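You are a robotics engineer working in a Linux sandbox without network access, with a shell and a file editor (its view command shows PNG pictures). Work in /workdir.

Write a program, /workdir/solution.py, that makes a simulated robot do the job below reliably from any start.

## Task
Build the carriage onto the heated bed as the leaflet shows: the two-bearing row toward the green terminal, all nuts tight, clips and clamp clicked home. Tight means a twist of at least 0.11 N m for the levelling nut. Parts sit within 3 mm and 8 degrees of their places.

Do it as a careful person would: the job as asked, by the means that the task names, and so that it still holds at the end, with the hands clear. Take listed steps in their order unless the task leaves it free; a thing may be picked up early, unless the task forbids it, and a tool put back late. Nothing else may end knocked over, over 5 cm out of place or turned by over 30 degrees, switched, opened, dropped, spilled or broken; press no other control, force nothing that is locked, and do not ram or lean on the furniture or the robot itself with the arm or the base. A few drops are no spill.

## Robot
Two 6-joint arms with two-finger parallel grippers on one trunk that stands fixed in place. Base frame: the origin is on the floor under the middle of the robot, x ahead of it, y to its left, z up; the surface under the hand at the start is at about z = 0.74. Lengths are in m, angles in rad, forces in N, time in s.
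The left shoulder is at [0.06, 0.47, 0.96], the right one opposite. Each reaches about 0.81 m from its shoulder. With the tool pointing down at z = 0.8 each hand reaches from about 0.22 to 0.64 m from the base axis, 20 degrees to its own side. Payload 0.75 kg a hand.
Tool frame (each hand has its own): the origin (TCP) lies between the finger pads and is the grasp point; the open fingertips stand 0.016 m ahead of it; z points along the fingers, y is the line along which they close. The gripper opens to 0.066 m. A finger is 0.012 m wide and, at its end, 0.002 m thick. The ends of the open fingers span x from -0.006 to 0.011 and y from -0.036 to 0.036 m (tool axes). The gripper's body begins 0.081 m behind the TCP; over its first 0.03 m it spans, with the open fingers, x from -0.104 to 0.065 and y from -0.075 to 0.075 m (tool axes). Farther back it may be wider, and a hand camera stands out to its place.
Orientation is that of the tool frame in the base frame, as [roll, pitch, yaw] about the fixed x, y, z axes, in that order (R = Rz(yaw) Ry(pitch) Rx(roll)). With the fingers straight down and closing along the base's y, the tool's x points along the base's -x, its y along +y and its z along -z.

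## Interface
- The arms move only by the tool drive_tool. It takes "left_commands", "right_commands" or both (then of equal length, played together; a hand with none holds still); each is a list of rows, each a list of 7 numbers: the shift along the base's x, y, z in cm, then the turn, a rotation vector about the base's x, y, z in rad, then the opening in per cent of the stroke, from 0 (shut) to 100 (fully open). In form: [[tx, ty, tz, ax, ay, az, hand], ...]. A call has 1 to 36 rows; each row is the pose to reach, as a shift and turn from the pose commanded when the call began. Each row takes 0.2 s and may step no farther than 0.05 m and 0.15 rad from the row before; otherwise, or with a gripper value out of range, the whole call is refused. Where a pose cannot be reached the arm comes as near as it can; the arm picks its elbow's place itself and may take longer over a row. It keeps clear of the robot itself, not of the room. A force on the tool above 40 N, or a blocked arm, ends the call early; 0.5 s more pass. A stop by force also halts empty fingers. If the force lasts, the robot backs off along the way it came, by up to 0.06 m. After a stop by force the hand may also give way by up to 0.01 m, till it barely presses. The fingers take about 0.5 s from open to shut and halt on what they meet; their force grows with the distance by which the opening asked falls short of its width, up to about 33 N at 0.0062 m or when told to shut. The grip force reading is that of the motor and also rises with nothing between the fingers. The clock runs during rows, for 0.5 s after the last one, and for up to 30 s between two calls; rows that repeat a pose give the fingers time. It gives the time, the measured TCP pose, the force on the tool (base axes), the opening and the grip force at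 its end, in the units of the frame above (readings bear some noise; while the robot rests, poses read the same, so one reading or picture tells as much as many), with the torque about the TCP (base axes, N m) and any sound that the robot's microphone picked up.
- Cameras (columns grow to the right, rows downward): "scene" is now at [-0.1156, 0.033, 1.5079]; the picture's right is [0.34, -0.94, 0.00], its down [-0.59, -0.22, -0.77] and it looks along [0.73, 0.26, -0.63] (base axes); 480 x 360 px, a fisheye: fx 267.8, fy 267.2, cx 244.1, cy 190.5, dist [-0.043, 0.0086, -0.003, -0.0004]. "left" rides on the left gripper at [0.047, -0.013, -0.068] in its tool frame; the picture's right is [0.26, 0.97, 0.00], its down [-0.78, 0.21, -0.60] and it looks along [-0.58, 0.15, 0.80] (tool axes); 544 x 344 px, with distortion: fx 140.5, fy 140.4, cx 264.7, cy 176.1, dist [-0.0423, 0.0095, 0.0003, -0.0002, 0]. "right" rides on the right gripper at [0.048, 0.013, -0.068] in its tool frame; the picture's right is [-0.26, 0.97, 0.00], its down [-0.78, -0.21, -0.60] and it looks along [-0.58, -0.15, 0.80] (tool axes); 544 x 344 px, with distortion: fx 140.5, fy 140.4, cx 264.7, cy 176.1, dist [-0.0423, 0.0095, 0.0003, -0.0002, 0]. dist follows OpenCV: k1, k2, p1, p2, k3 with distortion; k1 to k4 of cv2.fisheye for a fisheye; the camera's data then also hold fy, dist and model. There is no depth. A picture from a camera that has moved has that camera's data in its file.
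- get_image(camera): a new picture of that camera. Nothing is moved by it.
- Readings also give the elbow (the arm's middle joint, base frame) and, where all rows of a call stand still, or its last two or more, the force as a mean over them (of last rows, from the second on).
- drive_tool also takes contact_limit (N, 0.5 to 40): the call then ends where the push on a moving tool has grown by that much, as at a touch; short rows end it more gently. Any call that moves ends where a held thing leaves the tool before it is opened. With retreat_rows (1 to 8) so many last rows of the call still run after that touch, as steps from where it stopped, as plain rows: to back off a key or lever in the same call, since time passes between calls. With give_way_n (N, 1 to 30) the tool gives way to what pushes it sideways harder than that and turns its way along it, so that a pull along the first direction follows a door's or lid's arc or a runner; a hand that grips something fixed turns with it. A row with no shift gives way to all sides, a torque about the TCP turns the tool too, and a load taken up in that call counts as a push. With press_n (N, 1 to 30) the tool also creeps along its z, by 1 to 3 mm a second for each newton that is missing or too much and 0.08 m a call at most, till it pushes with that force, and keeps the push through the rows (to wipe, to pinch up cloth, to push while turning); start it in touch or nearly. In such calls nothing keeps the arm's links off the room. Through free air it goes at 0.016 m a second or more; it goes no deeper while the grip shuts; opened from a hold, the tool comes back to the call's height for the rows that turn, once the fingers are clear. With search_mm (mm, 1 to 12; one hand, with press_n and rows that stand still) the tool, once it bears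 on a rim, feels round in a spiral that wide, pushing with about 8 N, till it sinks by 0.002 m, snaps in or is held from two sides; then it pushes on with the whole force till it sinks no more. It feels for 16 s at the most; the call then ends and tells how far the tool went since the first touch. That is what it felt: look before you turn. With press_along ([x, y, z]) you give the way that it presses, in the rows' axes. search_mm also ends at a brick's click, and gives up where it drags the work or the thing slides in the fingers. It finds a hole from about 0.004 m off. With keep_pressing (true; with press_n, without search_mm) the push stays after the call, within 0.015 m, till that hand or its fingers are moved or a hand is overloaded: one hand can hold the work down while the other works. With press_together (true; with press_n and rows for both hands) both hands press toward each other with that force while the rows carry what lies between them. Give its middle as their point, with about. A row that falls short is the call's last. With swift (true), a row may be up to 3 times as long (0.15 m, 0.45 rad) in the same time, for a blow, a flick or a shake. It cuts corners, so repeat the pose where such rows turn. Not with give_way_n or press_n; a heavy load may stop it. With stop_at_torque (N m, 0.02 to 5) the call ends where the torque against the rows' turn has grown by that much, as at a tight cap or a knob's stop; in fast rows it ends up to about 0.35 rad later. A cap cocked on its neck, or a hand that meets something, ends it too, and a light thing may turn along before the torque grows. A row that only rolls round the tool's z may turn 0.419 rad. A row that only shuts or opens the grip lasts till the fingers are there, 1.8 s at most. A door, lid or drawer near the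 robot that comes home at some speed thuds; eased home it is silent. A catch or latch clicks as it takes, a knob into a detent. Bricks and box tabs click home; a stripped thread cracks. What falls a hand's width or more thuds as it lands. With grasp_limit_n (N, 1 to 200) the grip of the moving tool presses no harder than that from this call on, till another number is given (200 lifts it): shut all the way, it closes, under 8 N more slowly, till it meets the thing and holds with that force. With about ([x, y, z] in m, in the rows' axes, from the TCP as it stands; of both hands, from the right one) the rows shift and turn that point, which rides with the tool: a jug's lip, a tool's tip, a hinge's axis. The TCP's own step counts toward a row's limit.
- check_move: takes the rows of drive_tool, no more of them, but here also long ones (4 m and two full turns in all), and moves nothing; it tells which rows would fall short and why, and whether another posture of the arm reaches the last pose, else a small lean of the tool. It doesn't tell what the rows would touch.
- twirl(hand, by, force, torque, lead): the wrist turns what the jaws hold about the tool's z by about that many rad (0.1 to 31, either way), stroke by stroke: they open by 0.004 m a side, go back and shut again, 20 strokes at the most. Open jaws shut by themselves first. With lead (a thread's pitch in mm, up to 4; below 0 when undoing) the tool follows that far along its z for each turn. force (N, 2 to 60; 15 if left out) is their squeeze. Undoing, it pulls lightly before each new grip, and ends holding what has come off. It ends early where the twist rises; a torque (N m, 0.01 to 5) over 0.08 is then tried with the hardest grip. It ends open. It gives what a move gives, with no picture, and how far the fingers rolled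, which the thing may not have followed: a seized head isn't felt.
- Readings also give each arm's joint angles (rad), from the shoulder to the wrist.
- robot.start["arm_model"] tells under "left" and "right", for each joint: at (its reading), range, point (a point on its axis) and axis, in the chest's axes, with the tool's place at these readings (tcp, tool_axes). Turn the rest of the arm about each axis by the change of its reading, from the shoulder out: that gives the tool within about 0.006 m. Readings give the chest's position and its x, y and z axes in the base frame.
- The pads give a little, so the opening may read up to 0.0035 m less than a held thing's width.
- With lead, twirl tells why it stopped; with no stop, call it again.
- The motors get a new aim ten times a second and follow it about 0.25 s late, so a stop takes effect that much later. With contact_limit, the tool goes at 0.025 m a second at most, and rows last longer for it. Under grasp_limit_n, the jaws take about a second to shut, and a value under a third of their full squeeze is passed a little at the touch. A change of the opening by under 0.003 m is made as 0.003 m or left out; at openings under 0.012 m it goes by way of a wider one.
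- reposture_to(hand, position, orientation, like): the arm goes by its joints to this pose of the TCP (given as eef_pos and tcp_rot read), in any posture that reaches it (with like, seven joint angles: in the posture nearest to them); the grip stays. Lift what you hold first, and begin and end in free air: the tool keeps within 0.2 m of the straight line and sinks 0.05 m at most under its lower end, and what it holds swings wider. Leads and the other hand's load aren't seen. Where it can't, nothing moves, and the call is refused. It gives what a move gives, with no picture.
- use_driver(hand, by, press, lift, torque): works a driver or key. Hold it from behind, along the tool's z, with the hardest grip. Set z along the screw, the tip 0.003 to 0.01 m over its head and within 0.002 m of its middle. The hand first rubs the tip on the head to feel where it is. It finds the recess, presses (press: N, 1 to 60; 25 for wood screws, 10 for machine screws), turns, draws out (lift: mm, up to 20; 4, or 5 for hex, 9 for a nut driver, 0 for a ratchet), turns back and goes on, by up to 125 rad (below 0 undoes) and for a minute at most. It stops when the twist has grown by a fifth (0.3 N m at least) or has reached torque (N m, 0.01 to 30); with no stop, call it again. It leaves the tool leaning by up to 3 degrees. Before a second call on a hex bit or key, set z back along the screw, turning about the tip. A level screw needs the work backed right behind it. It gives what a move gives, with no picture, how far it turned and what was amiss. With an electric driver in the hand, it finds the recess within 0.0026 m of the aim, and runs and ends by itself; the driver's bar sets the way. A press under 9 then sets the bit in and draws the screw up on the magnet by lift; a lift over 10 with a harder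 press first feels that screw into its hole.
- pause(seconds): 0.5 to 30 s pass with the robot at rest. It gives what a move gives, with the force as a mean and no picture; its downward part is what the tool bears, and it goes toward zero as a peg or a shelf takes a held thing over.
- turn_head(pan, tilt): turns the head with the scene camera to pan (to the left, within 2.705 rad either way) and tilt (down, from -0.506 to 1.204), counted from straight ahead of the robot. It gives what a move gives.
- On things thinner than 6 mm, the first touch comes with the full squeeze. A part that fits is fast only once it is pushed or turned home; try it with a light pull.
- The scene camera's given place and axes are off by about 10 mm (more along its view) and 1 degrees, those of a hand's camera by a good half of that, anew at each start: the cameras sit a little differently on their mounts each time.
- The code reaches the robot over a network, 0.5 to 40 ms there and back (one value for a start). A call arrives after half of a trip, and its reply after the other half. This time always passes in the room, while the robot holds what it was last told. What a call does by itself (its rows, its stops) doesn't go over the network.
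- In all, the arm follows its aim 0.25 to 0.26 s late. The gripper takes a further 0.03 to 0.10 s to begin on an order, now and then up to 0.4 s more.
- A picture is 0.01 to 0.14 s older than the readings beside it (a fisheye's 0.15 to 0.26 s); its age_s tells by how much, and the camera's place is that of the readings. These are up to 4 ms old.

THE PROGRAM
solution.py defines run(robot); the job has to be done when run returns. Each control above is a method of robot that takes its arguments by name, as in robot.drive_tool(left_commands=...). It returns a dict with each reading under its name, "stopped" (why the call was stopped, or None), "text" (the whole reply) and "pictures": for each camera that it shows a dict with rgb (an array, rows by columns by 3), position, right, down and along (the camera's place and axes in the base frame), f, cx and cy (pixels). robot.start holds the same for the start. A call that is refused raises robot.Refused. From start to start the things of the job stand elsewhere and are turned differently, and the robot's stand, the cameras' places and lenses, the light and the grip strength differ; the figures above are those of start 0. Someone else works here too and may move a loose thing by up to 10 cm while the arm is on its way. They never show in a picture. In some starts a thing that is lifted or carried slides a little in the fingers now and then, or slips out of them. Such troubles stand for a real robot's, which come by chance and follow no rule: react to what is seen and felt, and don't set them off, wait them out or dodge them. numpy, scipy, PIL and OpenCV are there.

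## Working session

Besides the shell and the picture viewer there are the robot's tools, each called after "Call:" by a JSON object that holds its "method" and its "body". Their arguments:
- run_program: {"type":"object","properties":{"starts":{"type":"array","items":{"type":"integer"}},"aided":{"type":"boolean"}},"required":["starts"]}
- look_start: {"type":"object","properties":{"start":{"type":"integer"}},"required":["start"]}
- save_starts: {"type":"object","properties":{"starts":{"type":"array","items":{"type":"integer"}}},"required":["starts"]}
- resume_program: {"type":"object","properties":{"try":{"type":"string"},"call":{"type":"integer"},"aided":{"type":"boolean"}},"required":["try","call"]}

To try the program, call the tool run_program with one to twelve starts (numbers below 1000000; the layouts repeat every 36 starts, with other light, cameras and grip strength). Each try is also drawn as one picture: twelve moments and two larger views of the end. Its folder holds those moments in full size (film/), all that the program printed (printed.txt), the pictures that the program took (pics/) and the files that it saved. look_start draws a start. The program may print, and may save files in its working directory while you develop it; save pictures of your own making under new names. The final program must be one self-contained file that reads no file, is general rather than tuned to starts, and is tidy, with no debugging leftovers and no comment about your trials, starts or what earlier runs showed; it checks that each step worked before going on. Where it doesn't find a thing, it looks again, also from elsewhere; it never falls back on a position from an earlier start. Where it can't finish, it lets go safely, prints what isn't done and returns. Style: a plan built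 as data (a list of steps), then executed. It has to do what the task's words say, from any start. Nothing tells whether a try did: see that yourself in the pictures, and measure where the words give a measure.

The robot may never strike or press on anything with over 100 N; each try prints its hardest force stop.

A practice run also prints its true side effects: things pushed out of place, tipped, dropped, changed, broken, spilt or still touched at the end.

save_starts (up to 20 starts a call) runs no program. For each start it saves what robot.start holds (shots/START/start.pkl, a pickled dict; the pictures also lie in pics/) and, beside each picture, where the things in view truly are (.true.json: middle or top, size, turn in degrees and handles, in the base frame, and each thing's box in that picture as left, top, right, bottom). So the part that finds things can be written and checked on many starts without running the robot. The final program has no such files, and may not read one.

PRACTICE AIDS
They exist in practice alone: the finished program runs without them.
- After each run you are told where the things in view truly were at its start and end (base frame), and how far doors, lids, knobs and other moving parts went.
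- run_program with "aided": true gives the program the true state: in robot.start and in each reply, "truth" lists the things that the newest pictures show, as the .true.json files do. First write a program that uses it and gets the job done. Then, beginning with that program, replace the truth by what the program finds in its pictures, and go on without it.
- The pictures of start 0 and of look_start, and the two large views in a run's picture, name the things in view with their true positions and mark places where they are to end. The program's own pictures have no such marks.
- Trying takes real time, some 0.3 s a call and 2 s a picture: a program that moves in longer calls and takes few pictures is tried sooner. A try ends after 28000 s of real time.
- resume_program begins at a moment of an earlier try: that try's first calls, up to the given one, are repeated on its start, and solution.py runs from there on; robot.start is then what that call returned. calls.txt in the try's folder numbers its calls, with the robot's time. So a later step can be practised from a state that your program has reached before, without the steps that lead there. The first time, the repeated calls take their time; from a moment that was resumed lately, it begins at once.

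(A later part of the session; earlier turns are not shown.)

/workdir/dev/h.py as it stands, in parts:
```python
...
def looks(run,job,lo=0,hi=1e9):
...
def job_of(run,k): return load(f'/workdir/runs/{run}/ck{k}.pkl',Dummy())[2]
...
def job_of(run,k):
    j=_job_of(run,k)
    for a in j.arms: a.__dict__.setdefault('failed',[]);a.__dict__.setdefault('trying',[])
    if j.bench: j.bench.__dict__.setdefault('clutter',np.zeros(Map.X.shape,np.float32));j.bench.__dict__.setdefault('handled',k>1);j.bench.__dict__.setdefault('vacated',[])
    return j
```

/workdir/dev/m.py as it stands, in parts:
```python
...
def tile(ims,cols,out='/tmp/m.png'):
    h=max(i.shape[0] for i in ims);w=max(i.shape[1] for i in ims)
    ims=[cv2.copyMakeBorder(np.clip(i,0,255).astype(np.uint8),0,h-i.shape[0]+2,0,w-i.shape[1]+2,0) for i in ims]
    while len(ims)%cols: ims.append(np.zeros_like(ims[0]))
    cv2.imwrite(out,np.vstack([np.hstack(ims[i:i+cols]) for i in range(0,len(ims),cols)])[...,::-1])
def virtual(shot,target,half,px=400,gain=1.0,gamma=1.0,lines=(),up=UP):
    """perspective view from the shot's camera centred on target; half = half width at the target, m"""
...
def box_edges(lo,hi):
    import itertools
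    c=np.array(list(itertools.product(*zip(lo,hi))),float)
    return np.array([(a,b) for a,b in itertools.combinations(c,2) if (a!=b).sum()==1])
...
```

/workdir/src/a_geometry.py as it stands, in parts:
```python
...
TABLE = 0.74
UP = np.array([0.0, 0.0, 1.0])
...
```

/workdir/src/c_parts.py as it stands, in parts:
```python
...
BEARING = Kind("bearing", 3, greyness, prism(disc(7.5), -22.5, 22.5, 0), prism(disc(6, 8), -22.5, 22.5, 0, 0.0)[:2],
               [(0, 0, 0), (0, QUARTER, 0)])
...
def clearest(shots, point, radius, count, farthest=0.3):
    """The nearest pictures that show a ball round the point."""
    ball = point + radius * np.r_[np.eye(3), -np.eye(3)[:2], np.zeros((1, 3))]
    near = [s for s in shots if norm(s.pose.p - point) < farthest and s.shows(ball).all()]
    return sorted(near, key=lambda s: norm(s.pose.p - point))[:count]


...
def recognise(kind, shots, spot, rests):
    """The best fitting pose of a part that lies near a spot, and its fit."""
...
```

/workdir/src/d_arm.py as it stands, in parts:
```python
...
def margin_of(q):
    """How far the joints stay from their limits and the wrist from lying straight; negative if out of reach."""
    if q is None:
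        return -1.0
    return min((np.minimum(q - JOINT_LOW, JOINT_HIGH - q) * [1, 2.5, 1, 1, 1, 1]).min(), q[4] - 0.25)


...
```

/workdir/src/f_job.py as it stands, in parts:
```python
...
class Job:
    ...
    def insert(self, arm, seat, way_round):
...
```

Call:
{"method": "run_program", "body": {"starts": [72,73,74,75,77,79,80,81,82,84,85,95], "aided": true}}

```text
start 72: the program ran to its end; ended at 1535 s after 932 calls; force stops 0; side effects: none; picture: runs/050_start72/film.png
truly, at the start (base frame, m): heated bed middle [0.537, -0.011, 0.76], turned -91.0 degrees; carriage plate middle [0.498, 0.256, 0.762], turned -101.0 degrees; silicone spacer middle [0.322, 0.106, 0.749], turned -26.0 degrees; silicone spacer middle [0.396, 0.081, 0.749], turned -180.0 degrees; silicone spacer middle [0.394, -0.044, 0.749], turned 157.0 degrees; silicone spacer middle [0.362, 0.29, 0.749], turned 53.0 degrees; linear bearing middle [0.404, -0.196, 0.752], turned -158.0 degrees; linear bearing middle [0.441, -0.181, 0.752], turned -158.0 degrees; linear bearing middle [0.478, -0.165, 0.752], turned -158.0 degrees; levelling nut middle [0.31, -0.091, 0.748], turned -40.0 degrees; levelling nut middle [0.318, -0.247, 0.748], turned 1.0 degrees; levelling nut middle [0.595, -0.193, 0.748], turned 178.0 degrees; levelling nut middle [0.654, -0.222, 0.748], turned -15.0 degrees; bearing clip middle [0.359, 0.166, 0.747], turned 5.0 degrees; bearing clip middle [0.495, -0.269, 0.747], turned -59.0 degrees; bearing clip middle [0.555, -0.25, 0.747], turned -18.0 degrees
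truly, at the end (base frame, m): heated bed middle [0.366, -0.01, 0.76], turned -90.0 degrees; carriage plate middle [0.366, -0.009, 0.77], turned -90.0 degrees; silicone spacer middle [0.434, -0.081, 0.753], turned -118.0 degrees; silicone spacer middle [0.296, 0.061, 0.753], turned 180.0 degrees; silicone spacer middle [0.295, -0.079, 0.753], turned 38.0 degrees; silicone spacer middle [0.436, 0.06, 0.753], turned 101.0 degrees; linear bearing middle [0.336, -0.009, 0.777], turned 180.0 degrees; linear bearing middle [0.395, -0.039, 0.777], turned -180.0 degrees; linear bearing middle [0.395, 0.02, 0.777], turned 0.0 degrees; levelling nut middle [0.295, -0.079, 0.774], turned -87.0 degrees; levelling nut middle [0.296, 0.061, 0.774], turned -180.0 degrees; levelling nut middle [0.435, -0.08, 0.774], turned 135.0 degrees; levelling nut middle [0.436, 0.06, 0.774], turned -74.0 degrees; bearing clip middle [0.396, -0.038, 0.778], turned 90.0 degrees; bearing clip middle [0.396, 0.02, 0.778], turned -91.0 degrees; bearing clip middle [0.336, -0.009, 0.778], turned -90.0 degrees
put on spacer 2: a spacer is no longer where it was
The carriage is built.

start 73: the program ran to its end; ended at 2068 s after 1239 calls; force stops 0; side effects: none; picture: runs/050_start73/film.png
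truly, at the start (base frame, m): heated bed middle [0.567, 0.109, 0.76], turned -89.0 degrees; carriage plate middle [0.586, 0.327, 0.762], turned -75.0 degrees; silicone spacer middle [0.389, 0.061, 0.749], turned 77.0 degrees; silicone spacer middle [0.416, 0.197, 0.749], turned -77.0 degrees; silicone spacer middle [0.388, 0.247, 0.749], turned -68.0 degrees; silicone spacer middle [0.377, 0.4, 0.749], turned 97.0 degrees; linear bearing middle [0.333, -0.086, 0.752], turned -176.0 degrees; linear bearing middle [0.373, -0.083, 0.752], turned -176.0 degrees; linear bearing middle [0.412, -0.081, 0.752], turned -176.0 degrees; levelling nut middle [0.474, -0.093, 0.748], turned 44.0 degrees; levelling nut middle [0.434, 0.13, 0.748], turned -63.0 degrees; levelling nut middle [0.619, -0.183, 0.748], turned 122.0 degrees; levelling nut middle [0.545, -0.124, 0.748], turned -117.0 degrees; bearing clip middle [0.308, 0.296, 0.747], turned 166.0 degrees; bearing clip middle [0.651, -0.119, 0.747], turned -5.0 degrees; bearing clip middle [0.424, -0.022, 0.747], turned -44.0 degrees
truly, at the end (base frame, m): heated bed middle [0.368, 0.126, 0.76], turned -93.0 degrees; carriage plate middle [0.368, 0.126, 0.77], turned -93.0 degrees; silicone spacer middle [0.435, 0.053, 0.753], turned -61.0 degrees; silicone spacer middle [0.295, 0.059, 0.753], turned 51.0 degrees; linear bearing middle [0.4, 0.154, 0.777], turned 177.0 degrees; linear bearing middle [0.499, -0.082, 0.747], turned 127.0 degrees; linear bearing middle [0.412, -0.08, 0.752], turned -177.0 degrees; levelling nut middle [0.302, 0.199, 0.774], turned 142.0 degrees; levelling nut middle [0.441, 0.192, 0.774], turned -91.0 degrees; levelling nut middle [0.435, 0.052, 0.774], turned 116.0 degrees; levelling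 nut middle [0.295, 0.059, 0.774], turned -84.0 degrees; bearing clip middle [0.308, 0.296, 0.747], turned 166.0 degrees; bearing clip middle [0.651, -0.119, 0.747], turned -5.0 degrees; bearing clip middle [0.424, -0.022, 0.747], turned -44.0 degrees; belt clamp middle [0.359, -0.016, 0.746], turned -59.0 degrees; fan bracket middle [0.355, -0.445, 0.745], turned -87.0 degrees
lay in bearing 1: the fingers did not get down beside a bearing
lay in bearing 1: the fingers did not get down beside a bearing
lay in bearing 1: the fingers did not get down beside a bearing
lay in bearing 2: stopped in row 6 (left hand): the held thing left the tool; the commanded pose is now the measured one
lay in bearing 2: the grip on a bearing failed
lay in bearing 2: the grip on a bearing failed
lay in bearing 2: the grip on a bearing failed
lay in bearing 2: the grip on a bearing failed
Not done: lay in bearing 2; lay in bearing 3; click home clip 1; click home clip 2; click home clip 3; click home the belt clamp; check the carriage

start 74: the program ran to its end; ended at 1338 s after 789 calls; force stops 0; side effects: none; picture: runs/050_start74/film.png
truly, at the start (base frame, m): heated bed middle [0.534, 0.03, 0.76], turned -83.0 degrees; carriage plate middle [0.557, 0.255, 0.762], turned -79.0 degrees; silicone spacer middle [0.322, 0.227, 0.749], turned 41.0 degrees; silicone spacer middle [0.386, 0.289, 0.749], turned 116.0 degrees; silicone spacer middle [0.393, 0.18, 0.749], turned 13.0 degrees; silicone spacer middle [0.31, 0.189, 0.749], turned 175.0 degrees; linear bearing middle [0.422, -0.203, 0.752], turned 156.0 degrees; linear bearing middle [0.459, -0.219, 0.752], turned 156.0 degrees; linear bearing middle [0.495, -0.236, 0.752], turned 156.0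 degrees; levelling nut middle [0.502, -0.132, 0.748], turned 163.0 degrees; levelling nut middle [0.336, -0.244, 0.748], turned -58.0 degrees; levelling nut middle [0.358, 0.008, 0.748], turned 138.0 degrees; levelling nut middle [0.637, -0.199, 0.748], turned 56.0 degrees; bearing clip middle [0.288, -0.178, 0.747], turned -151.0 degrees; bearing clip middle [0.655, -0.336, 0.747], turned 75.0 degrees; belt clamp middle [0.401, 0.136, 0.746], turned -165.0 degrees
truly, at the end (base frame, m): heated bed middle [0.374, -0.005, 0.76], turned -85.0 degrees; carriage plate middle [0.374, -0.004, 0.77], turned -85.0 degrees; silicone spacer middle [0.449, -0.069, 0.753], turned -178.0 degrees; silicone spacer middle [0.31, -0.079, 0.753], turned 135.0 degrees; silicone spacer middle [0.298, 0.06, 0.753], turned 157.0 degrees; linear bearing middle [0.406, -0.031, 0.777], turned 5.0 degrees; linear bearing middle [0.402, 0.027, 0.777], turned 5.0 degrees; linear bearing middle [0.343, -0.007, 0.777], turned 5.0 degrees; levelling nut middle [0.298, 0.06, 0.774], turned -80.0 degrees; levelling nut middle [0.449, -0.069, 0.774], turned 35.0 degrees; levelling nut middle [0.438, 0.071, 0.774], turned -109.0 degrees; levelling nut middle [0.31, -0.08, 0.774], turned -103.0 degrees; bearing clip middle [0.406, -0.031, 0.778], turned -86.0 degrees; bearing clip middle [0.401, 0.027, 0.778], turned -86.0 degrees; bearing clip middle [0.344, -0.007, 0.778], turned -85.0 degrees; belt clamp middle [0.374, -0.004, 0.775], turned 95.0 degrees
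The carriage is built.

start 75: the program ran to its end; ended at 1339 s after 820 calls; force stops 0; side effects: none; picture: runs/050_start75/film.png
truly, at the start (base frame, m): heated bed middle [0.54, 0.015, 0.76], turned -90.0 degrees; carriage plate middle [0.553, 0.259, 0.762], turned -108.0 degrees; silicone spacer middle [0.386, 0.098, 0.749], turned 114.0 degrees; silicone spacer middle [0.415, -0.029, 0.749], turned -164.0 degrees; silicone spacer middle [0.316, -0.008, 0.749], turned 151.0 degrees; silicone spacer middle [0.599, -0.127, 0.749], turned 70.0 degrees; linear bearing middle [0.355, -0.168, 0.752], turned 179.0 degrees; linear bearing middle [0.395, -0.169, 0.752], turned 179.0 degrees; linear bearing middle [0.435, -0.17, 0.752], turned 179.0 degrees; levelling nut middle [0.621, -0.288, 0.748], turned -79.0 degrees; levelling nut middle [0.645, -0.179, 0.748], turned 95.0 degrees; levelling nut middle [0.338, -0.229, 0.748], turned -174.0 degrees; levelling nut middle [0.492, -0.115, 0.748], turned -19.0 degrees; bearing clip middle [0.408, 0.197, 0.747], turned -84.0 degrees; bearing clip middle [0.419, -0.082, 0.747], turned -168.0 degrees; bearing clip middle [0.529, -0.182, 0.747], turned 99.0 degrees
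truly, at the end (base frame, m): heated bed middle [0.386, 0.006, 0.76], turned -96.0 degrees; carriage plate middle [0.386, 0.006, 0.77], turned -96.0 degrees; silicone spacer middle [0.309, -0.057, 0.753], turned -116.0 degrees; silicone spacer middle [0.323, 0.082, 0.753], turned 168.0 degrees; silicone spacer middle [0.463, 0.068, 0.753], turned -79.0 degrees; silicone spacer middle [0.448, -0.071, 0.753], turned 129.0 degrees; linear bearing middle [0.418, 0.032, 0.777], turned -6.0 degrees; linear bearing middle [0.356, 0.01, 0.777], turned -6.0 degrees; linear bearing middle [0.413, -0.026, 0.777], turned 174.0 degrees; levelling nut middle [0.462, 0.068, 0.774], turned 0.0 degrees; levelling nut middle [0.309, -0.057, 0.774], turned -95.0 degrees; levelling nut middle [0.323, 0.082, 0.774], turned -108.0 degrees; levelling nut middle [0.449, -0.071, 0.774], turned 84.0 degrees; bearing clip middle [0.413, -0.025, 0.778], turned 85.0 degrees; bearing clip middle [0.419, 0.032, 0.778], turned -96.0 degrees; bearing clip middle [0.356, 0.009, 0.778], turned -96.0 degrees
The carriage is built.

start 77: the program ran to its end; ended at 1666 s after 991 calls; force stops 0; side effects: none; picture: runs/050_start77/film.png
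truly, at the start (base frame, m): heated bed middle [0.554, 0.02, 0.76], turned -92.0 degrees; carriage plate middle [0.498, 0.239, 0.762], turned -104.0 degrees; silicone spacer middle [0.368, 0.187, 0.749], turned 53.0 degrees; silicone spacer middle [0.363, 0.087, 0.749], turned 58.0 degrees; silicone spacer middle [0.356, -0.126, 0.749], turned 14.0 degrees; silicone spacer middle [0.374, -0.071, 0.749], turned -33.0 degrees; linear bearing middle [0.307, -0.21, 0.752], turned -170.0 degrees; linear bearing middle [0.346, -0.203, 0.752], turned -170.0 degrees; linear bearing middle [0.386, -0.196, 0.752], turned -170.0 degrees; levelling nut middle [0.5, -0.27, 0.748], turned 42.0 degrees; levelling nut middle [0.591, -0.172, 0.748], turned -112.0 degrees; levelling nut middle [0.571, -0.273, 0.748], turned 132.0 degrees; levelling nut middle [0.666, -0.238, 0.748], turned 175.0 degrees; bearing clip middle [0.422, 0.064, 0.747], turned -149.0 degrees; bearing clip middle [0.32, 0.032, 0.747], turned 170.0 degrees; bearing clip middle [0.312, 0.11, 0.747], turned 123.0 degrees
truly, at the end (base frame, m): heated bed middle [0.379, -0.006, 0.76], turned -92.0 degrees; carriage plate middle [0.378, -0.005, 0.77], turned -92.0 degrees; silicone spacer middle [0.452, 0.062, 0.753], turned -103.0 degrees; silicone spacer middle [0.312, 0.068, 0.753], turned 79.0 degrees; silicone spacer middle [0.306, -0.072, 0.753], turned 36.0 degrees; silicone spacer middle [0.446, -0.079, 0.753], turned 179.0 degrees; linear bearing middle [0.348, -0.003, 0.777], turned -2.0 degrees; linear bearing middle [0.407, -0.035, 0.777], turned -2.0 degrees; linear bearing middle [0.41, 0.023, 0.777], turned -1.0 degrees; levelling nut middle [0.446, -0.078, 0.774], turned -162.0 degrees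; levelling nut middle [0.312, 0.067, 0.774], turned -69.0 degrees; levelling nut middle [0.306, -0.073, 0.774], turned -2.0 degrees; levelling nut middle [0.452, 0.062, 0.774], turned 151.0 degrees; bearing clip middle [0.407, -0.035, 0.778], turned 88.0 degrees; bearing clip middle [0.41, 0.023, 0.778], turned -92.0 degrees; bearing clip middle [0.348, -0.003, 0.778], turned 88.0 degrees
click home clip 2: a clip does not sit on its seat
The carriage is built.

start 79: the program ran to its end; ended at 1291 s after 797 calls; force stops 0; side effects: none; picture: runs/050_start79/film.png
truly, at the start (base frame, m): heated bed middle [0.495, 0.035, 0.76], turned -94.0 degrees; carriage plate middle [0.561, 0.243, 0.762], turned -98.0 degrees; silicone spacer middle [0.388, 0.313, 0.749], turned -128.0 degrees; silicone spacer middle [0.319, 0.137, 0.749], turned 21.0 degrees; silicone spacer middle [0.301, 0.31, 0.749], turned 38.0 degrees; silicone spacer middle [0.341, 0.081, 0.749], turned -81.0 degrees; linear bearing middle [0.386, -0.221, 0.752], turned 174.0 degrees; linear bearing middle [0.426, -0.225, 0.752], turned 174.0 degrees; linear bearing middle [0.466, -0.229, 0.752], turned 174.0 degrees; levelling nut middle [0.34, 0.013, 0.748], turned -51.0 degrees; levelling nut middle [0.725, -0.262, 0.748], turned -75.0 degrees; levelling nut middle [0.623, -0.155, 0.748], turned -1.0 degrees; levelling nut middle [0.53, -0.192, 0.748], turned -147.0 degrees; bearing clip middle [0.406, 0.269, 0.747], turned -79.0 degrees; bearing clip middle [0.378, -0.104, 0.747], turned -34.0 degrees; bearing clip middle [0.323, -0.066, 0.747], turned -104.0 degrees
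truly, at the end (base frame, m): heated bed middle [0.389, 0.0, 0.76], turned -88.0 degrees; carriage plate middle [0.389, 0.0, 0.77], turned -88.0 degrees; silicone spacer middle [0.317, 0.067, 0.753], turned 17.0 degrees; silicone spacer middle [0.322, -0.072, 0.753], turned 73.0 degrees; linear bearing middle [0.418, 0.031, 0.777], turned 2.0 degrees; linear bearing middle [0.42, -0.027, 0.777], turned 2.0 degrees; linear bearing middle [0.359, -0.001, 0.777], turned 2.0 degrees; levelling nut middle [0.461, -0.067, 0.774], turned 137.0 degrees; levelling nut middle [0.456, 0.073, 0.774], turned -72.0 degrees; levelling nut middle [0.321, -0.072, 0.774], turned 125.0 degrees; levelling nut middle [0.316, 0.067, 0.774], turned 121.0 degrees; bearing clip middle [0.42, -0.027, 0.778], turned 92.0 degrees; bearing clip middle [0.359, -0.001, 0.778], turned -88.0 degrees; bearing clip middle [0.418, 0.031, 0.778], turned -88.0 degrees; belt clamp middle [0.389, 0.0, 0.775], turned 92.0 degrees; green terminal block middle [0.355, -0.385, 0.75], turned -82.0 degrees
The carriage is built.

start 80: the program ran to its end; ended at 1301 s after 793 calls; force stops 0; side effects: none; picture: runs/050_start80/film.png
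truly, at the start (base frame, m): heated bed middle [0.532, -0.033, 0.76], turned -91.0 degrees; carriage plate middle [0.502, 0.178, 0.762], turned -99.0 degrees; silicone spacer middle [0.326, 0.093, 0.749], turned 106.0 degrees; silicone spacer middle [0.398, 0.032, 0.749], turned -126.0 degrees; silicone spacer middle [0.303, 0.022, 0.749], turned 169.0 degrees; silicone spacer middle [0.355, 0.253, 0.749], turned -98.0 degrees; linear bearing middle [0.268, -0.228, 0.752], turned -157.0 degrees; linear bearing middle [0.305, -0.212, 0.752], turned -157.0 degrees; linear bearing middle [0.342, -0.197, 0.752], turned -157.0 degrees; levelling nut middle [0.429, -0.227, 0.748], turned -28.0 degrees; levelling nut middle [0.37, -0.295, 0.748], turned -1.0 degrees; levelling nut middle [0.569, -0.271, 0.748], turned -110.0 degrees; levelling nut middle [0.586, -0.183, 0.748], turned 10.0 degrees; bearing clip middle [0.342, 0.155, 0.747], turned -57.0 degrees; bearing clip middle [0.391, -0.107, 0.747], turned 62.0 degrees; bearing clip middle [0.262, -0.103, 0.747], turned 165.0 degrees
truly, at the end (base frame, m): heated bed middle [0.376, -0.023, 0.76], turned -85.0 degrees; carriage plate middle [0.377, -0.022, 0.77], turned -85.0 degrees; silicone spacer middle [0.301, 0.04, 0.753], turned 111.0 degrees; silicone spacer middle [0.313, -0.099, 0.753], turned 56.0 degrees; silicone spacer middle [0.452, -0.087, 0.753], turned -10.0 degrees; linear bearing middle [0.409, -0.049, 0.777], turned 5.0 degrees; linear bearing middle [0.403, 0.01, 0.777], turned 5.0 degrees; linear bearing middle [0.347, -0.024, 0.777], turned -174.0 degrees; levelling nut middle [0.3, 0.04, 0.774], turned -176.0 degrees; levelling nut middle [0.439, 0.053, 0.774], turned 161.0 degrees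; levelling nut middle [0.313, -0.099, 0.774], turned 142.0 degrees; levelling nut middle [0.452, -0.086, 0.774], turned -22.0 degrees; bearing clip middle [0.404, 0.009, 0.778], turned 95.0 degrees; bearing clip middle [0.347, -0.025, 0.778], turned -85.0 degrees; bearing clip middle [0.409, -0.048, 0.778], turned 95.0 degrees; belt clamp middle [0.377, -0.022, 0.775], turned 95.0 degrees
The carriage is built.

start 81: the program ran to its end; ended at 1551 s after 922 calls; force stops 0; side effects: none; picture: runs/050_start81/film.png
truly, at the start (base frame, m): heated bed middle [0.471, 0.069, 0.76], turned -93.0 degrees; carriage plate middle [0.532, 0.283, 0.762], turned -90.0 degrees; silicone spacer middle [0.388, 0.246, 0.749], turned -179.0 degrees; silicone spacer middle [0.356, 0.287, 0.749], turned 59.0 degrees; silicone spacer middle [0.41, 0.321, 0.749], turned -38.0 degrees; silicone spacer middle [0.341, 0.138, 0.749], turned -93.0 degrees; linear bearing middle [0.382, -0.087, 0.752], turned 167.0 degrees; linear bearing middle [0.421, -0.095, 0.752], turned 167.0 degrees; linear bearing middle [0.46, -0.104, 0.752], turned 167.0 degrees; levelling nut middle [0.675, -0.219, 0.748], turned -110.0 degrees; levelling nut middle [0.391, -0.181, 0.748], turned 167.0 degrees; levelling nut middle [0.529, -0.115, 0.748], turned 6.0 degrees; levelling nut middle [0.663, -0.137, 0.748], turned -178.0 degrees; bearing clip middle [0.299, 0.117, 0.747], turned 116.0 degrees; bearing clip middle [0.325, -0.216, 0.747], turned -122.0 degrees; belt clamp middle [0.278, -0.098, 0.746], turned 68.0 degrees
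truly, at the end (base frame, m): heated bed middle [0.32, 0.055, 0.76], turned -92.0 degrees; carriage plate middle [0.32, 0.056, 0.77], turned -92.0 degrees; silicone spacer middle [0.387, -0.017, 0.753], turned 20.0 degrees; silicone spacer middle [0.248, -0.012, 0.753], turned -85.0 degrees; silicone spacer middle [0.391, 0.124, 0.753], turned -75.0 degrees; linear bearing middle [0.351, 0.084, 0.777], turned 178.0 degrees; linear bearing middle [0.29, 0.056, 0.777], turned -2.0 degrees; linear bearing middle [0.349, 0.025, 0.777], turned -2.0 degrees; levelling nut middle [0.252, 0.127, 0.774], turned 28.0 degrees; levelling nut middle [0.248, -0.013, 0.774], turned 173.0 degrees; levelling nut middle [0.388, -0.017, 0.774], turned -24.0 degrees; levelling nut middle [0.392, 0.123, 0.774], turned 166.0 degrees; bearing clip middle [0.351, 0.084, 0.778], turned -92.0 degrees; bearing clip middle [0.349, 0.026, 0.778], turned 88.0 degrees; bearing clip middle [0.29, 0.057, 0.778], turned 88.0 degrees; belt clamp middle [0.32, 0.056, 0.775], turned 88.0 degrees
put on nut 4: a nut does not sit on its seat
The carriage is built.

start 82: the program ran to its end; ended at 1509 s after 918 calls; force stops 0; side effects: none; picture: runs/050_start82/film.png
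truly, at the start (base frame, m): heated bed middle [0.556, -0.048, 0.76], turned 172.0 degrees; carriage plate middle [0.578, 0.193, 0.762], turned -83.0 degrees; silicone spacer middle [0.424, 0.024, 0.749], turned -71.0 degrees; silicone spacer middle [0.4, 0.087, 0.749], turned -31.0 degrees; silicone spacer middle [0.447, 0.127, 0.749], turned -107.0 degrees; silicone spacer middle [0.357, -0.094, 0.749], turned 64.0 degrees; linear bearing middle [0.381, -0.23, 0.752], turned -178.0 degrees; linear bearing middle [0.421, -0.228, 0.752], turned -178.0 degrees; linear bearing middle [0.461, -0.227, 0.752], turned -178.0 degrees; levelling nut middle [0.611, -0.232, 0.748], turned 104.0 degrees; levelling nut middle [0.412, -0.306, 0.748], turned 134.0 degrees; levelling nut middle [0.53, -0.193, 0.748], turned 173.0 degrees; levelling nut middle [0.575, -0.302, 0.748], turned -56.0 degrees; bearing clip middle [0.421, -0.072, 0.747], turned -9.0 degrees; bearing clip middle [0.371, 0.001, 0.747], turned 31.0 degrees; bearing clip middle [0.704, -0.315, 0.747], turned 157.0 degrees
truly, at the end (base frame, m): heated bed middle [0.374, 0.01, 0.76], turned 172.0 degrees; carriage plate middle [0.373, 0.01, 0.77], turned 172.0 degrees; silicone spacer middle [0.295, -0.05, 0.753], turned 128.0 degrees; silicone spacer middle [0.452, 0.07, 0.753], turned 74.0 degrees; silicone spacer middle [0.433, -0.069, 0.753], turned -147.0 degrees; linear bearing middle [0.377, 0.04, 0.777], turned 82.0 degrees; linear bearing middle [0.398, -0.024, 0.777], turned 83.0 degrees; linear bearing middle [0.34, -0.016, 0.777], turned -98.0 degrees; levelling nut middle [0.433, -0.069, 0.774], turned 69.0 degrees; levelling nut middle [0.453, 0.07, 0.774], turned -57.0 degrees; levelling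 nut middle [0.314, 0.089, 0.774], turned -129.0 degrees; levelling nut middle [0.295, -0.05, 0.774], turned -126.0 degrees; bearing clip middle [0.34, -0.016, 0.778], turned -7.0 degrees; bearing clip middle [0.398, -0.024, 0.778], turned 172.0 degrees; bearing clip middle [0.377, 0.04, 0.778], turned 173.0 degrees; belt clamp middle [0.373, 0.01, 0.775], turned -8.0 degrees
draw the bed within reach: the grip on a clip failed
The carriage is built.

start 84: the program ran to its end; ended at 1524 s after 910 calls; force stops 0; side effects: none; picture: runs/050_start84/film.png
truly, at the start (base frame, m): heated bed middle [0.515, 0.004, 0.76], turned 1.0 degrees; carriage plate middle [0.445, 0.206, 0.762], turned -81.0 degrees; silicone spacer middle [0.303, 0.099, 0.749], turned -139.0 degrees; silicone spacer middle [0.313, 0.316, 0.749], turned -33.0 degrees; silicone spacer middle [0.384, 0.007, 0.749], turned 116.0 degrees; silicone spacer middle [0.373, 0.074, 0.749], turned -71.0 degrees; linear bearing middle [0.294, -0.176, 0.752], turned 179.0 degrees; linear bearing middle [0.334, -0.177, 0.752], turned 179.0 degrees; linear bearing middle [0.374, -0.178, 0.752], turned 179.0 degrees; levelling nut middle [0.614, -0.259, 0.748], turned -66.0 degrees; levelling nut middle [0.626, -0.151, 0.748], turned 111.0 degrees; levelling nut middle [0.554, -0.189, 0.748], turned 30.0 degrees; levelling nut middle [0.465, -0.137, 0.748], turned -111.0 degrees; bearing clip middle [0.343, 0.023, 0.747], turned -18.0 degrees; bearing clip middle [0.291, 0.158, 0.747], turned -78.0 degrees; bearing clip middle [0.269, -0.018, 0.747], turned 159.0 degrees
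truly, at the end (base frame, m): heated bed middle [0.392, 0.0, 0.76], turned -3.0 degrees; carriage plate middle [0.393, -0.001, 0.77], turned -3.0 degrees; silicone spacer middle [0.466, 0.066, 0.753], turned 83.0 degrees; silicone spacer middle [0.319, -0.065, 0.753], turned 111.0 degrees; silicone spacer middle [0.458, -0.074, 0.753], turned -44.0 degrees; linear bearing middle [0.424, 0.028, 0.777], turned 87.0 degrees; linear bearing middle [0.39, -0.031, 0.777], turned 87.0 degrees; linear bearing middle [0.365, 0.03, 0.777], turned 86.0 degrees; levelling nut middle [0.466, 0.066, 0.774], turned 15.0 degrees; levelling nut middle [0.318, -0.066, 0.774], turned -76.0 degrees; levelling nut middle [0.458, -0.074, 0.774], turned -2.0 degrees; levelling nut middle [0.326, 0.074, 0.774], turned 58.0 degrees; bearing clip middle [0.423, 0.027, 0.778], turned 177.0 degrees; bearing clip middle [0.391, -0.031, 0.778], turned 177.0 degrees; bearing clip middle [0.365, 0.03, 0.778], turned 177.0 degrees; belt clamp middle [0.393, -0.001, 0.775], turned 176.0 degrees
put on spacer 2: a spacer is no longer where it was
The carriage is built.

start 85: the program ran to its end; ended at 1483 s after 894 calls; force stops 0; side effects: none; picture: runs/050_start85/film.png
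truly, at the start (base frame, m): heated bed middle [0.582, 0.037, 0.76], turned -92.0 degrees; carriage plate middle [0.567, 0.251, 0.762], turned -74.0 degrees; silicone spacer middle [0.349, 0.356, 0.749], turned 147.0 degrees; silicone spacer middle [0.421, 0.0, 0.749], turned 137.0 degrees; silicone spacer middle [0.423, -0.07, 0.749], turned -135.0 degrees; silicone spacer middle [0.394, 0.05, 0.749], turned -62.0 degrees; linear bearing middle [0.435, -0.12, 0.752], turned 175.0 degrees; linear bearing middle [0.475, -0.123, 0.752], turned 175.0 degrees; linear bearing middle [0.515, -0.127, 0.752], turned 175.0 degrees; levelling nut middle [0.44, -0.192, 0.748], turned 179.0 degrees; levelling nut middle [0.541, -0.201, 0.748], turned -110.0 degrees; levelling nut middle [0.692, -0.137, 0.748], turned -87.0 degrees; levelling nut middle [0.587, -0.114, 0.748], turned 157.0 degrees; bearing clip middle [0.429, 0.335, 0.747], turned -172.0 degrees; bearing clip middle [0.422, 0.191, 0.747], turned 35.0 degrees; bearing clip middle [0.46, -0.027, 0.747], turned -179.0 degrees
truly, at the end (base frame, m): heated bed middle [0.411, 0.026, 0.76], turned -97.0 degrees; carriage plate middle [0.411, 0.026, 0.77], turned -97.0 degrees; silicone spacer middle [0.332, -0.035, 0.753], turned -76.0 degrees; silicone spacer middle [0.35, 0.104, 0.753], turned -46.0 degrees; linear bearing middle [0.444, 0.051, 0.777], turned -7.0 degrees; linear bearing middle [0.381, 0.03, 0.777], turned -6.0 degrees; linear bearing middle [0.437, -0.006, 0.777], turned -7.0 degrees; levelling nut middle [0.471, -0.052, 0.774], turned -87.0 degrees; levelling nut middle [0.332, -0.034, 0.774], turned 124.0 degrees; levelling nut middle [0.489, 0.087, 0.774], turned -104.0 degrees; levelling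 nut middle [0.35, 0.104, 0.774], turned 145.0 degrees; bearing clip middle [0.381, 0.03, 0.778], turned 83.0 degrees; bearing clip middle [0.444, 0.051, 0.778], turned 83.0 degrees; bearing clip middle [0.437, -0.006, 0.778], turned 83.0 degrees; belt clamp middle [0.411, 0.026, 0.775], turned -97.0 degrees; green terminal block middle [0.405, -0.335, 0.75], turned -82.0 degrees
lay in bearing 3: stopped in row 5 (right hand): the held thing left the tool; the commanded pose is now the measured one
The carriage is built.

start 95: the program ran to its end; ended at 1336 s after 799 calls; force stops 0; side effects: none; picture: runs/050_start95/film.png
truly, at the start (base frame, m): heated bed middle [0.541, -0.013, 0.76], turned -88.0 degrees; carriage plate middle [0.533, 0.194, 0.762], turned -96.0 degrees; silicone spacer middle [0.388, 0.063, 0.749], turned -58.0 degrees; silicone spacer middle [0.322, 0.23, 0.749], turned 174.0 degrees; silicone spacer middle [0.404, 0.178, 0.749], turned 78.0 degrees; silicone spacer middle [0.419, -0.063, 0.749], turned 35.0 degrees; linear bearing middle [0.328, -0.113, 0.752], turned 170.0 degrees; linear bearing middle [0.367, -0.121, 0.752], turned 170.0 degrees; linear bearing middle [0.406, -0.128, 0.752], turned 170.0 degrees; levelling nut middle [0.479, -0.268, 0.748], turned 96.0 degrees; levelling nut middle [0.335, -0.3, 0.748], turned 162.0 degrees; levelling nut middle [0.446, -0.206, 0.748], turned 109.0 degrees; levelling nut middle [0.669, -0.293, 0.748], turned 15.0 degrees; bearing clip middle [0.389, 0.005, 0.747], turned -49.0 degrees; bearing clip middle [0.374, -0.222, 0.747], turned 24.0 degrees; bearing clip middle [0.3, 0.134, 0.747], turned 121.0 degrees
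truly, at the end (base frame, m): heated bed middle [0.375, 0.035, 0.76], turned -104.0 degrees; carriage plate middle [0.375, 0.036, 0.77], turned -104.0 degrees; silicone spacer middle [0.324, 0.12, 0.753], turned -70.0 degrees; silicone spacer middle [0.29, -0.015, 0.753], turned -62.0 degrees; silicone spacer middle [0.459, 0.087, 0.753], turned -136.0 degrees; silicone spacer middle [0.426, -0.05, 0.753], turned -1.0 degrees; linear bearing middle [0.345, 0.043, 0.777], turned -14.0 degrees; linear bearing middle [0.41, 0.057, 0.777], turned 166.0 degrees; linear bearing middle [0.397, 0.001, 0.777], turned -14.0 degrees; levelling nut middle [0.29, -0.016, 0.774], turned 76.0 degrees; levelling nut middle [0.46, 0.086, 0.774], turned -41.0 degrees; levelling nut middle [0.426, -0.049, 0.774], turned -58.0 degrees; levelling nut middle [0.324, 0.12, 0.774], turned 81.0 degrees; bearing clip middle [0.397, 0.001, 0.778], turned -104.0 degrees; bearing clip middle [0.411, 0.057, 0.778], turned -104.0 degrees; bearing clip middle [0.346, 0.043, 0.778], turned 76.0 degrees
The carriage is built.
```

```bash
cd /workdir; sed -n '/== 15/,$p' runs/050_start73/say.txt | grep -v "^stock seat\|^stock rack\|^board \|^stock cl\|joint route" | cut -c1-170 | head -90; grep haul runs/050_start73/say.txt
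```

```text
== 15 lay in bearing 1 call 598 t 975 real 1600
[598] take bearing left [332.4 -90.  752. ] 0.68 leans -0.39 -0.2
  [601] hover 0.95 [ 0.6 -0.3  0. ] T[0 4 0]t90
    rack 0.67 [-0.  -0.3  0. ] T[1 4 0]t90
  [602] down l miss [-0.6 -2.  -5.6] 0.8 F [-4.  12.1  1.5] w 0.0598
  [603] down l miss [-1.9  2.4 -8.2] 0.9 F [ 1.2 -3.3  1.7] w 0.0598
  [604] down l miss [-0.8  0.2 -4.4] 0.3 F [-5.1 15.7  2.8] w 0.0598
TROUBLE [604] lay in bearing 1: the fingers did not get down beside a bearing
[679] take bearing left [332.5 -89.8 752. ] 1.05 leans -0.39 -0.2
  [683] hover 0.93 [ 0.5 -0.6  0. ] T[0 4 0]t90
    rack 0.67 [-0.  -0.7  0. ] T[1 5 0]t90
  [684] down l miss [-0.4 -0.5 -9.5] 0.3 F [-1.9  5.8  2.6] w 0.0598
TROUBLE [684] lay in bearing 1: the fingers did not get down beside a bearing
[759] take bearing left [332.4 -89.9 752. ] 1.45 leans -0.39 -0.2
  [763] hover 0.94 [ 0.5 -0.4  0. ] T[0 4 0]t90
    rack 0.67 [-0.  -0.5  0. ] T[1 4 0]t90
  [764] down l miss [  0.1   0.8 -11.3] 0.2 F [-1.   0.8  2.1] w 0.0598
TROUBLE [764] lay in bearing 1: the fingers did not get down beside a bearing
[841] take bearing right [332.4 -89.9 752. ] 1.44 leans 0.0 0.2
  [844] hover 0.94 [-0.6  0.2  0. ] T[1 4 0]t90
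    rack 0.56 [0.9 0.4 0. ] T[0 3 0]t90
  [845] down r miss [0.6 0.9 0.5] 0.2 F [ 0.2 -1.4  2.6] w 0.0601
  [850] set down r miss [-3.  -1.8 -4.1] 0.9 F [2.  1.5 1.5] w 0.044
[854] take bearing left [493.  -78.2 747.5] 0.38 leans 0.59 -0.2
  [857] hover 0.98 [ 0.6 -1.5  0. ] T[0 5 0]t90
  [858] down l miss [-0.5  0.6 -1.9] 0.5 F [-10.   12.1   3.5] w 0.0598
  [859] down l miss [-0.9 -0.8 -1.1] 0.4 F [-9.2 12.   4.4] w 0.0598
  [863] base plate 0 [10 13] 0.8 [ 0.5 -0.1  0. ] -0.18 T[-1  4  5]
  [866] tap [0. 0.] h 1.3 xy [-0.8 -0.5] F 3.8 G[-1  0  1] t90 y177
  [869] seated bearing 0.9 [ 0.1 -0.5  0. ] G[0 0 1] t90 y177
== 16 lay in bearing 2 call 869 t 1430 real 2103
[871] take bearing right [372.4 -87.4 752. ] 1.66 leans 0.0 0.2
  [874] hover 0.89 [-0.8 -0.2  0. ] T[0 4 0]t90
    rack 0.67 [-0.5 -0.2  0. ] T[0 4 0]t90
  [875] down r miss [ 0.8  1.3 -0.2] 0.3 F [0.7 0.7 2.3] w 0.0601
  [880] set down r miss [1.4 0.8 0.1] 0.4 F [-6.2 -4.7  2.4] w 0.044
[884] take bearing left [488.6 -80.8 747.5] 0.36 leans 0.59 -0.2
  [887] hover 0.89 [ 0.4 -1.3  0. ] T[2 2 1]t90
  [888] down l miss [ 0.3 -0.2 -0. ] 0.3 F [-11.   11.8   3.9] w 0.0601
   ! 890 stopped in row 6 (left hand): the held thing left the tool; the commanded pose is now the measured one None True
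TROUBLE [890] lay in bearing 2: stopped in row 6 (left hand): the held thing left the tool; the commanded pose is now the measured one
  [897] set down l miss [-1.2  0.9 -3.5] 0.3 F [-9.3 10.8  5.4] w 0.0
stock bearing 1 [(0.99, 344.9, -116.3, 'T[67 35  4]t90'), (0.99, 342.3, -62.6, 'T[ 70 -18   4]t90'), (0.99, 308.7, -94.4, 'T[103  13   4]t90'), (0.98, 500.0, -87.6, 'T[-1
[971] take bearing left [ 344.9 -116.3  747.5] 0.15 leans -0.39 -0.2
  [974] hover 0.98 [2.1 1.  0. ] T[65 34  4]t90
    rack 0.75 [ 0.3 -0.2  0. ] T[67 36  4]t90
  [975] down l miss [-0.9  2.  -2.4] 0.7 F [-6.2 12.   2.8] w 0.0598
  [976] down l miss [-0.6  2.7 -2.1] 0.7 F [-5.7  9.5  3.4] w 0.0598
  [977] down l miss [-0.3 -0.7 -1.5] 0.3 F [-5.1  7.9  2.3] w 0.0598
  [978] bad grip l miss [ 0.  -1.   0.5] 0.3 F [-7.5 11.8  2.5] w 0.0
TROUBLE [978] lay in bearing 2: the grip on a bearing failed
stock bearing 1 [(0.99, 345.1, -116.4, 'T[67 35  4]t90'), (0.99, 341.1, -63.0, 'T[ 71 -18   4]t90'), (0.99, 308.7, -93.6, 'T[103  13   4]t90'), (0.99, 500.1, -87.5, 'T[-1
[1056] take bearing left [ 345.1 -116.4  747.5] 0.16 leans 0.39 -0.2
  [1059] hover 0.99 [ 0.6 -0.2  0. ] T[66 36  4]t90
    rack 0.94 [-0.1 -0.2  0. ] T[67 36  4]t90
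  [1060] down l miss [ 0.4 -0.5  0.1] 0.3 F [-7.  12.2  2.3] w 0.0601
  [1061] bad grip l miss [-0.1  0.7  0.7] 0.4 F [-5.4  9.3  2.4] w 0.0
TROUBLE [1061] lay in bearing 2: the grip on a bearing failed
stock bearing 1 [(0.99, 347.6, -116.4, 'T[64 35  4]t90'), (0.99, 341.4, -63.1, 'T[ 71 -18   4]t90'), (0.99, 308.7, -93.0, 'T[103  12   4]t90'), (0.99, 499.8, -87.4, 'T[-1
[1139] take bearing left [ 347.6 -116.4  747.5] 0.55 leans -0.39 -0.2
  [1142] hover 0.99 [ 0.5 -1.1  0. ] T[64 36  4]t90
    rack 0.75 [-0.1 -0.1  0. ] T[64 35  4]t90
  [1143] down l miss [-0.4  3.8 -3.3] 0.5 F [-3.5  5.8  3.2] w 0.0601
  [1144] down l miss [-1.5  1.2 -2.2] 0.6 F [-2.   3.8  3. ] w 0.0601
  [1145] down l miss [ 1.6 -0.2 -0. ] 0.2 F [-5.7  8.9  3.1] w 0.0601
  [1146] bad grip l miss [ 0.6 -1.5  3.7] 0.5 F [-4.7  6.5  2.1] w 0.0
TROUBLE [1146] lay in bearing 2: the grip on a bearing failed
stock bearing 1 [(0.99, 339.3, -59.9, 'T[ 73 -20   4]t90'), (0.99, 343.0, -113.9, 'T[69 34  4]t90'), (0.99, 308.3, -89.6, 'T[104  10   4]t90'), (0.98, 499.9, -87.3, 'T[-1
[1224] take bearing left [339.3 -59.9 747.5] 0.09 leans 0.2 -0.2
  [1227] hover 0.97 [-1.7  0.4  0. ] T[ 74 -21   4]t90
    rack 1.0 [-0.2 -0.1  0. ] T[ 73 -20   4]t90
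  [1228] down l miss [ 1.  -1.4  1.9] 0.7 F [-3.2  6.1  3.2] w 0.0601
  [1229] down l miss [-1.4  2.1 -2.4] 0.6 F [ 0.9 -2.8  2.1] w 0.0601
  [1230] down l miss [0.  0.  0.3] 0.3 F [ 0.1 -2.9  2.6] w 0.0601
  [1231] bad grip l miss [ 0.9 -1.9  3.9] 0.5 F [-3.9  6.4  1.2] w 0.0
TROUBLE [1231] lay in bearing 2: the grip on a bearing failed
END call 1239 t 2068 real 2710
haul [370. 120. 743.] -90.0 [-0.65, -0.25]
  [145] hauled r miss [1.6 2.2 0.1] 0.3 F [5.8 9.1 0. ] w 0.0031
  [145] hauled l miss [1.8 2.1 1. ] 0.2 F [ 5.4 -6.2 -6.1] w 0.0031
  [146] hauled r miss [ 1.6 -0.5 -0.5] 0.2 F [-5.6 -3.1  2.6] w 0.0031
  [146] hauled l miss [ 0.4 -0.8 -0.5] 0.4 F [ 4.4 -8.7 -7.2] w 0.0034
```

```bash
cd /workdir && cat > /tmp/t1.py <<'E'
import sys;sys.path.insert(0,'/workdir/dev')
from h import *
job=job_of('050_start73',16)
L=looks('050_start73',job,857,1230)
ims=[]
for n,s in((974,(.3449,-.1163)),(1227,(.3393,-.0599)),(857,(.493,-.0782)),(887,(.4886,-.0808))):
    sh=L[n];spot=np.r_[s,TABLE]
    p,f=recognise(BEARING,[sh],spot,BEARING.rests[:1]);print(n,p.p,f)
    ims.append(virtual(sh,spot+[0,0,0.0075],0.05,390,lines=[(p@box_edges([-.0225,-.0075,-.0075],[.0225,.0075,.0075]),(255,0,255))]))
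S=[L[n] for n in L if 897<n<971]
for s in ((.4998,-.0874),):
    spot=np.r_[s,TABLE]
    for sh in clearest(S,spot+0.0075*UP,0.017,4): ims.append(virtual(sh,spot+[0,0,0.0075],0.05,390))
tile(ims,4)
job=job_of('050_start73',15)
for n,sh in looks('050_start73',job,598,850).items():
    if n in(601,683,763,844): print(n,sh.joints,margin_of(sh.joints))
E
python3 /tmp/t1.py
```

```text
974 [ 0.3451 -0.1177  0.7475] 0.9870291871430071
1227 [ 0.3437 -0.0564  0.7475] 0.9852868471771797
857 [ 0.4929 -0.0783  0.7475] 0.9695924338548527
887 [ 0.4898 -0.0835  0.7475] 0.9719859551896965
601 [-1.2825  1.1349  0.547   0.4819  1.3725  1.7936] 0.1470067755095238
683 [-1.2813  1.1471  0.528   0.4811  1.3858  1.8007] 0.1279584627070386
763 [-1.2806  1.1423  0.5317  0.4796  1.3811  1.8012] 0.1316504212403714
844 [0.9304 0.5846 1.5485 0.062  0.9877 0.8849] 0.7376954689414542
```

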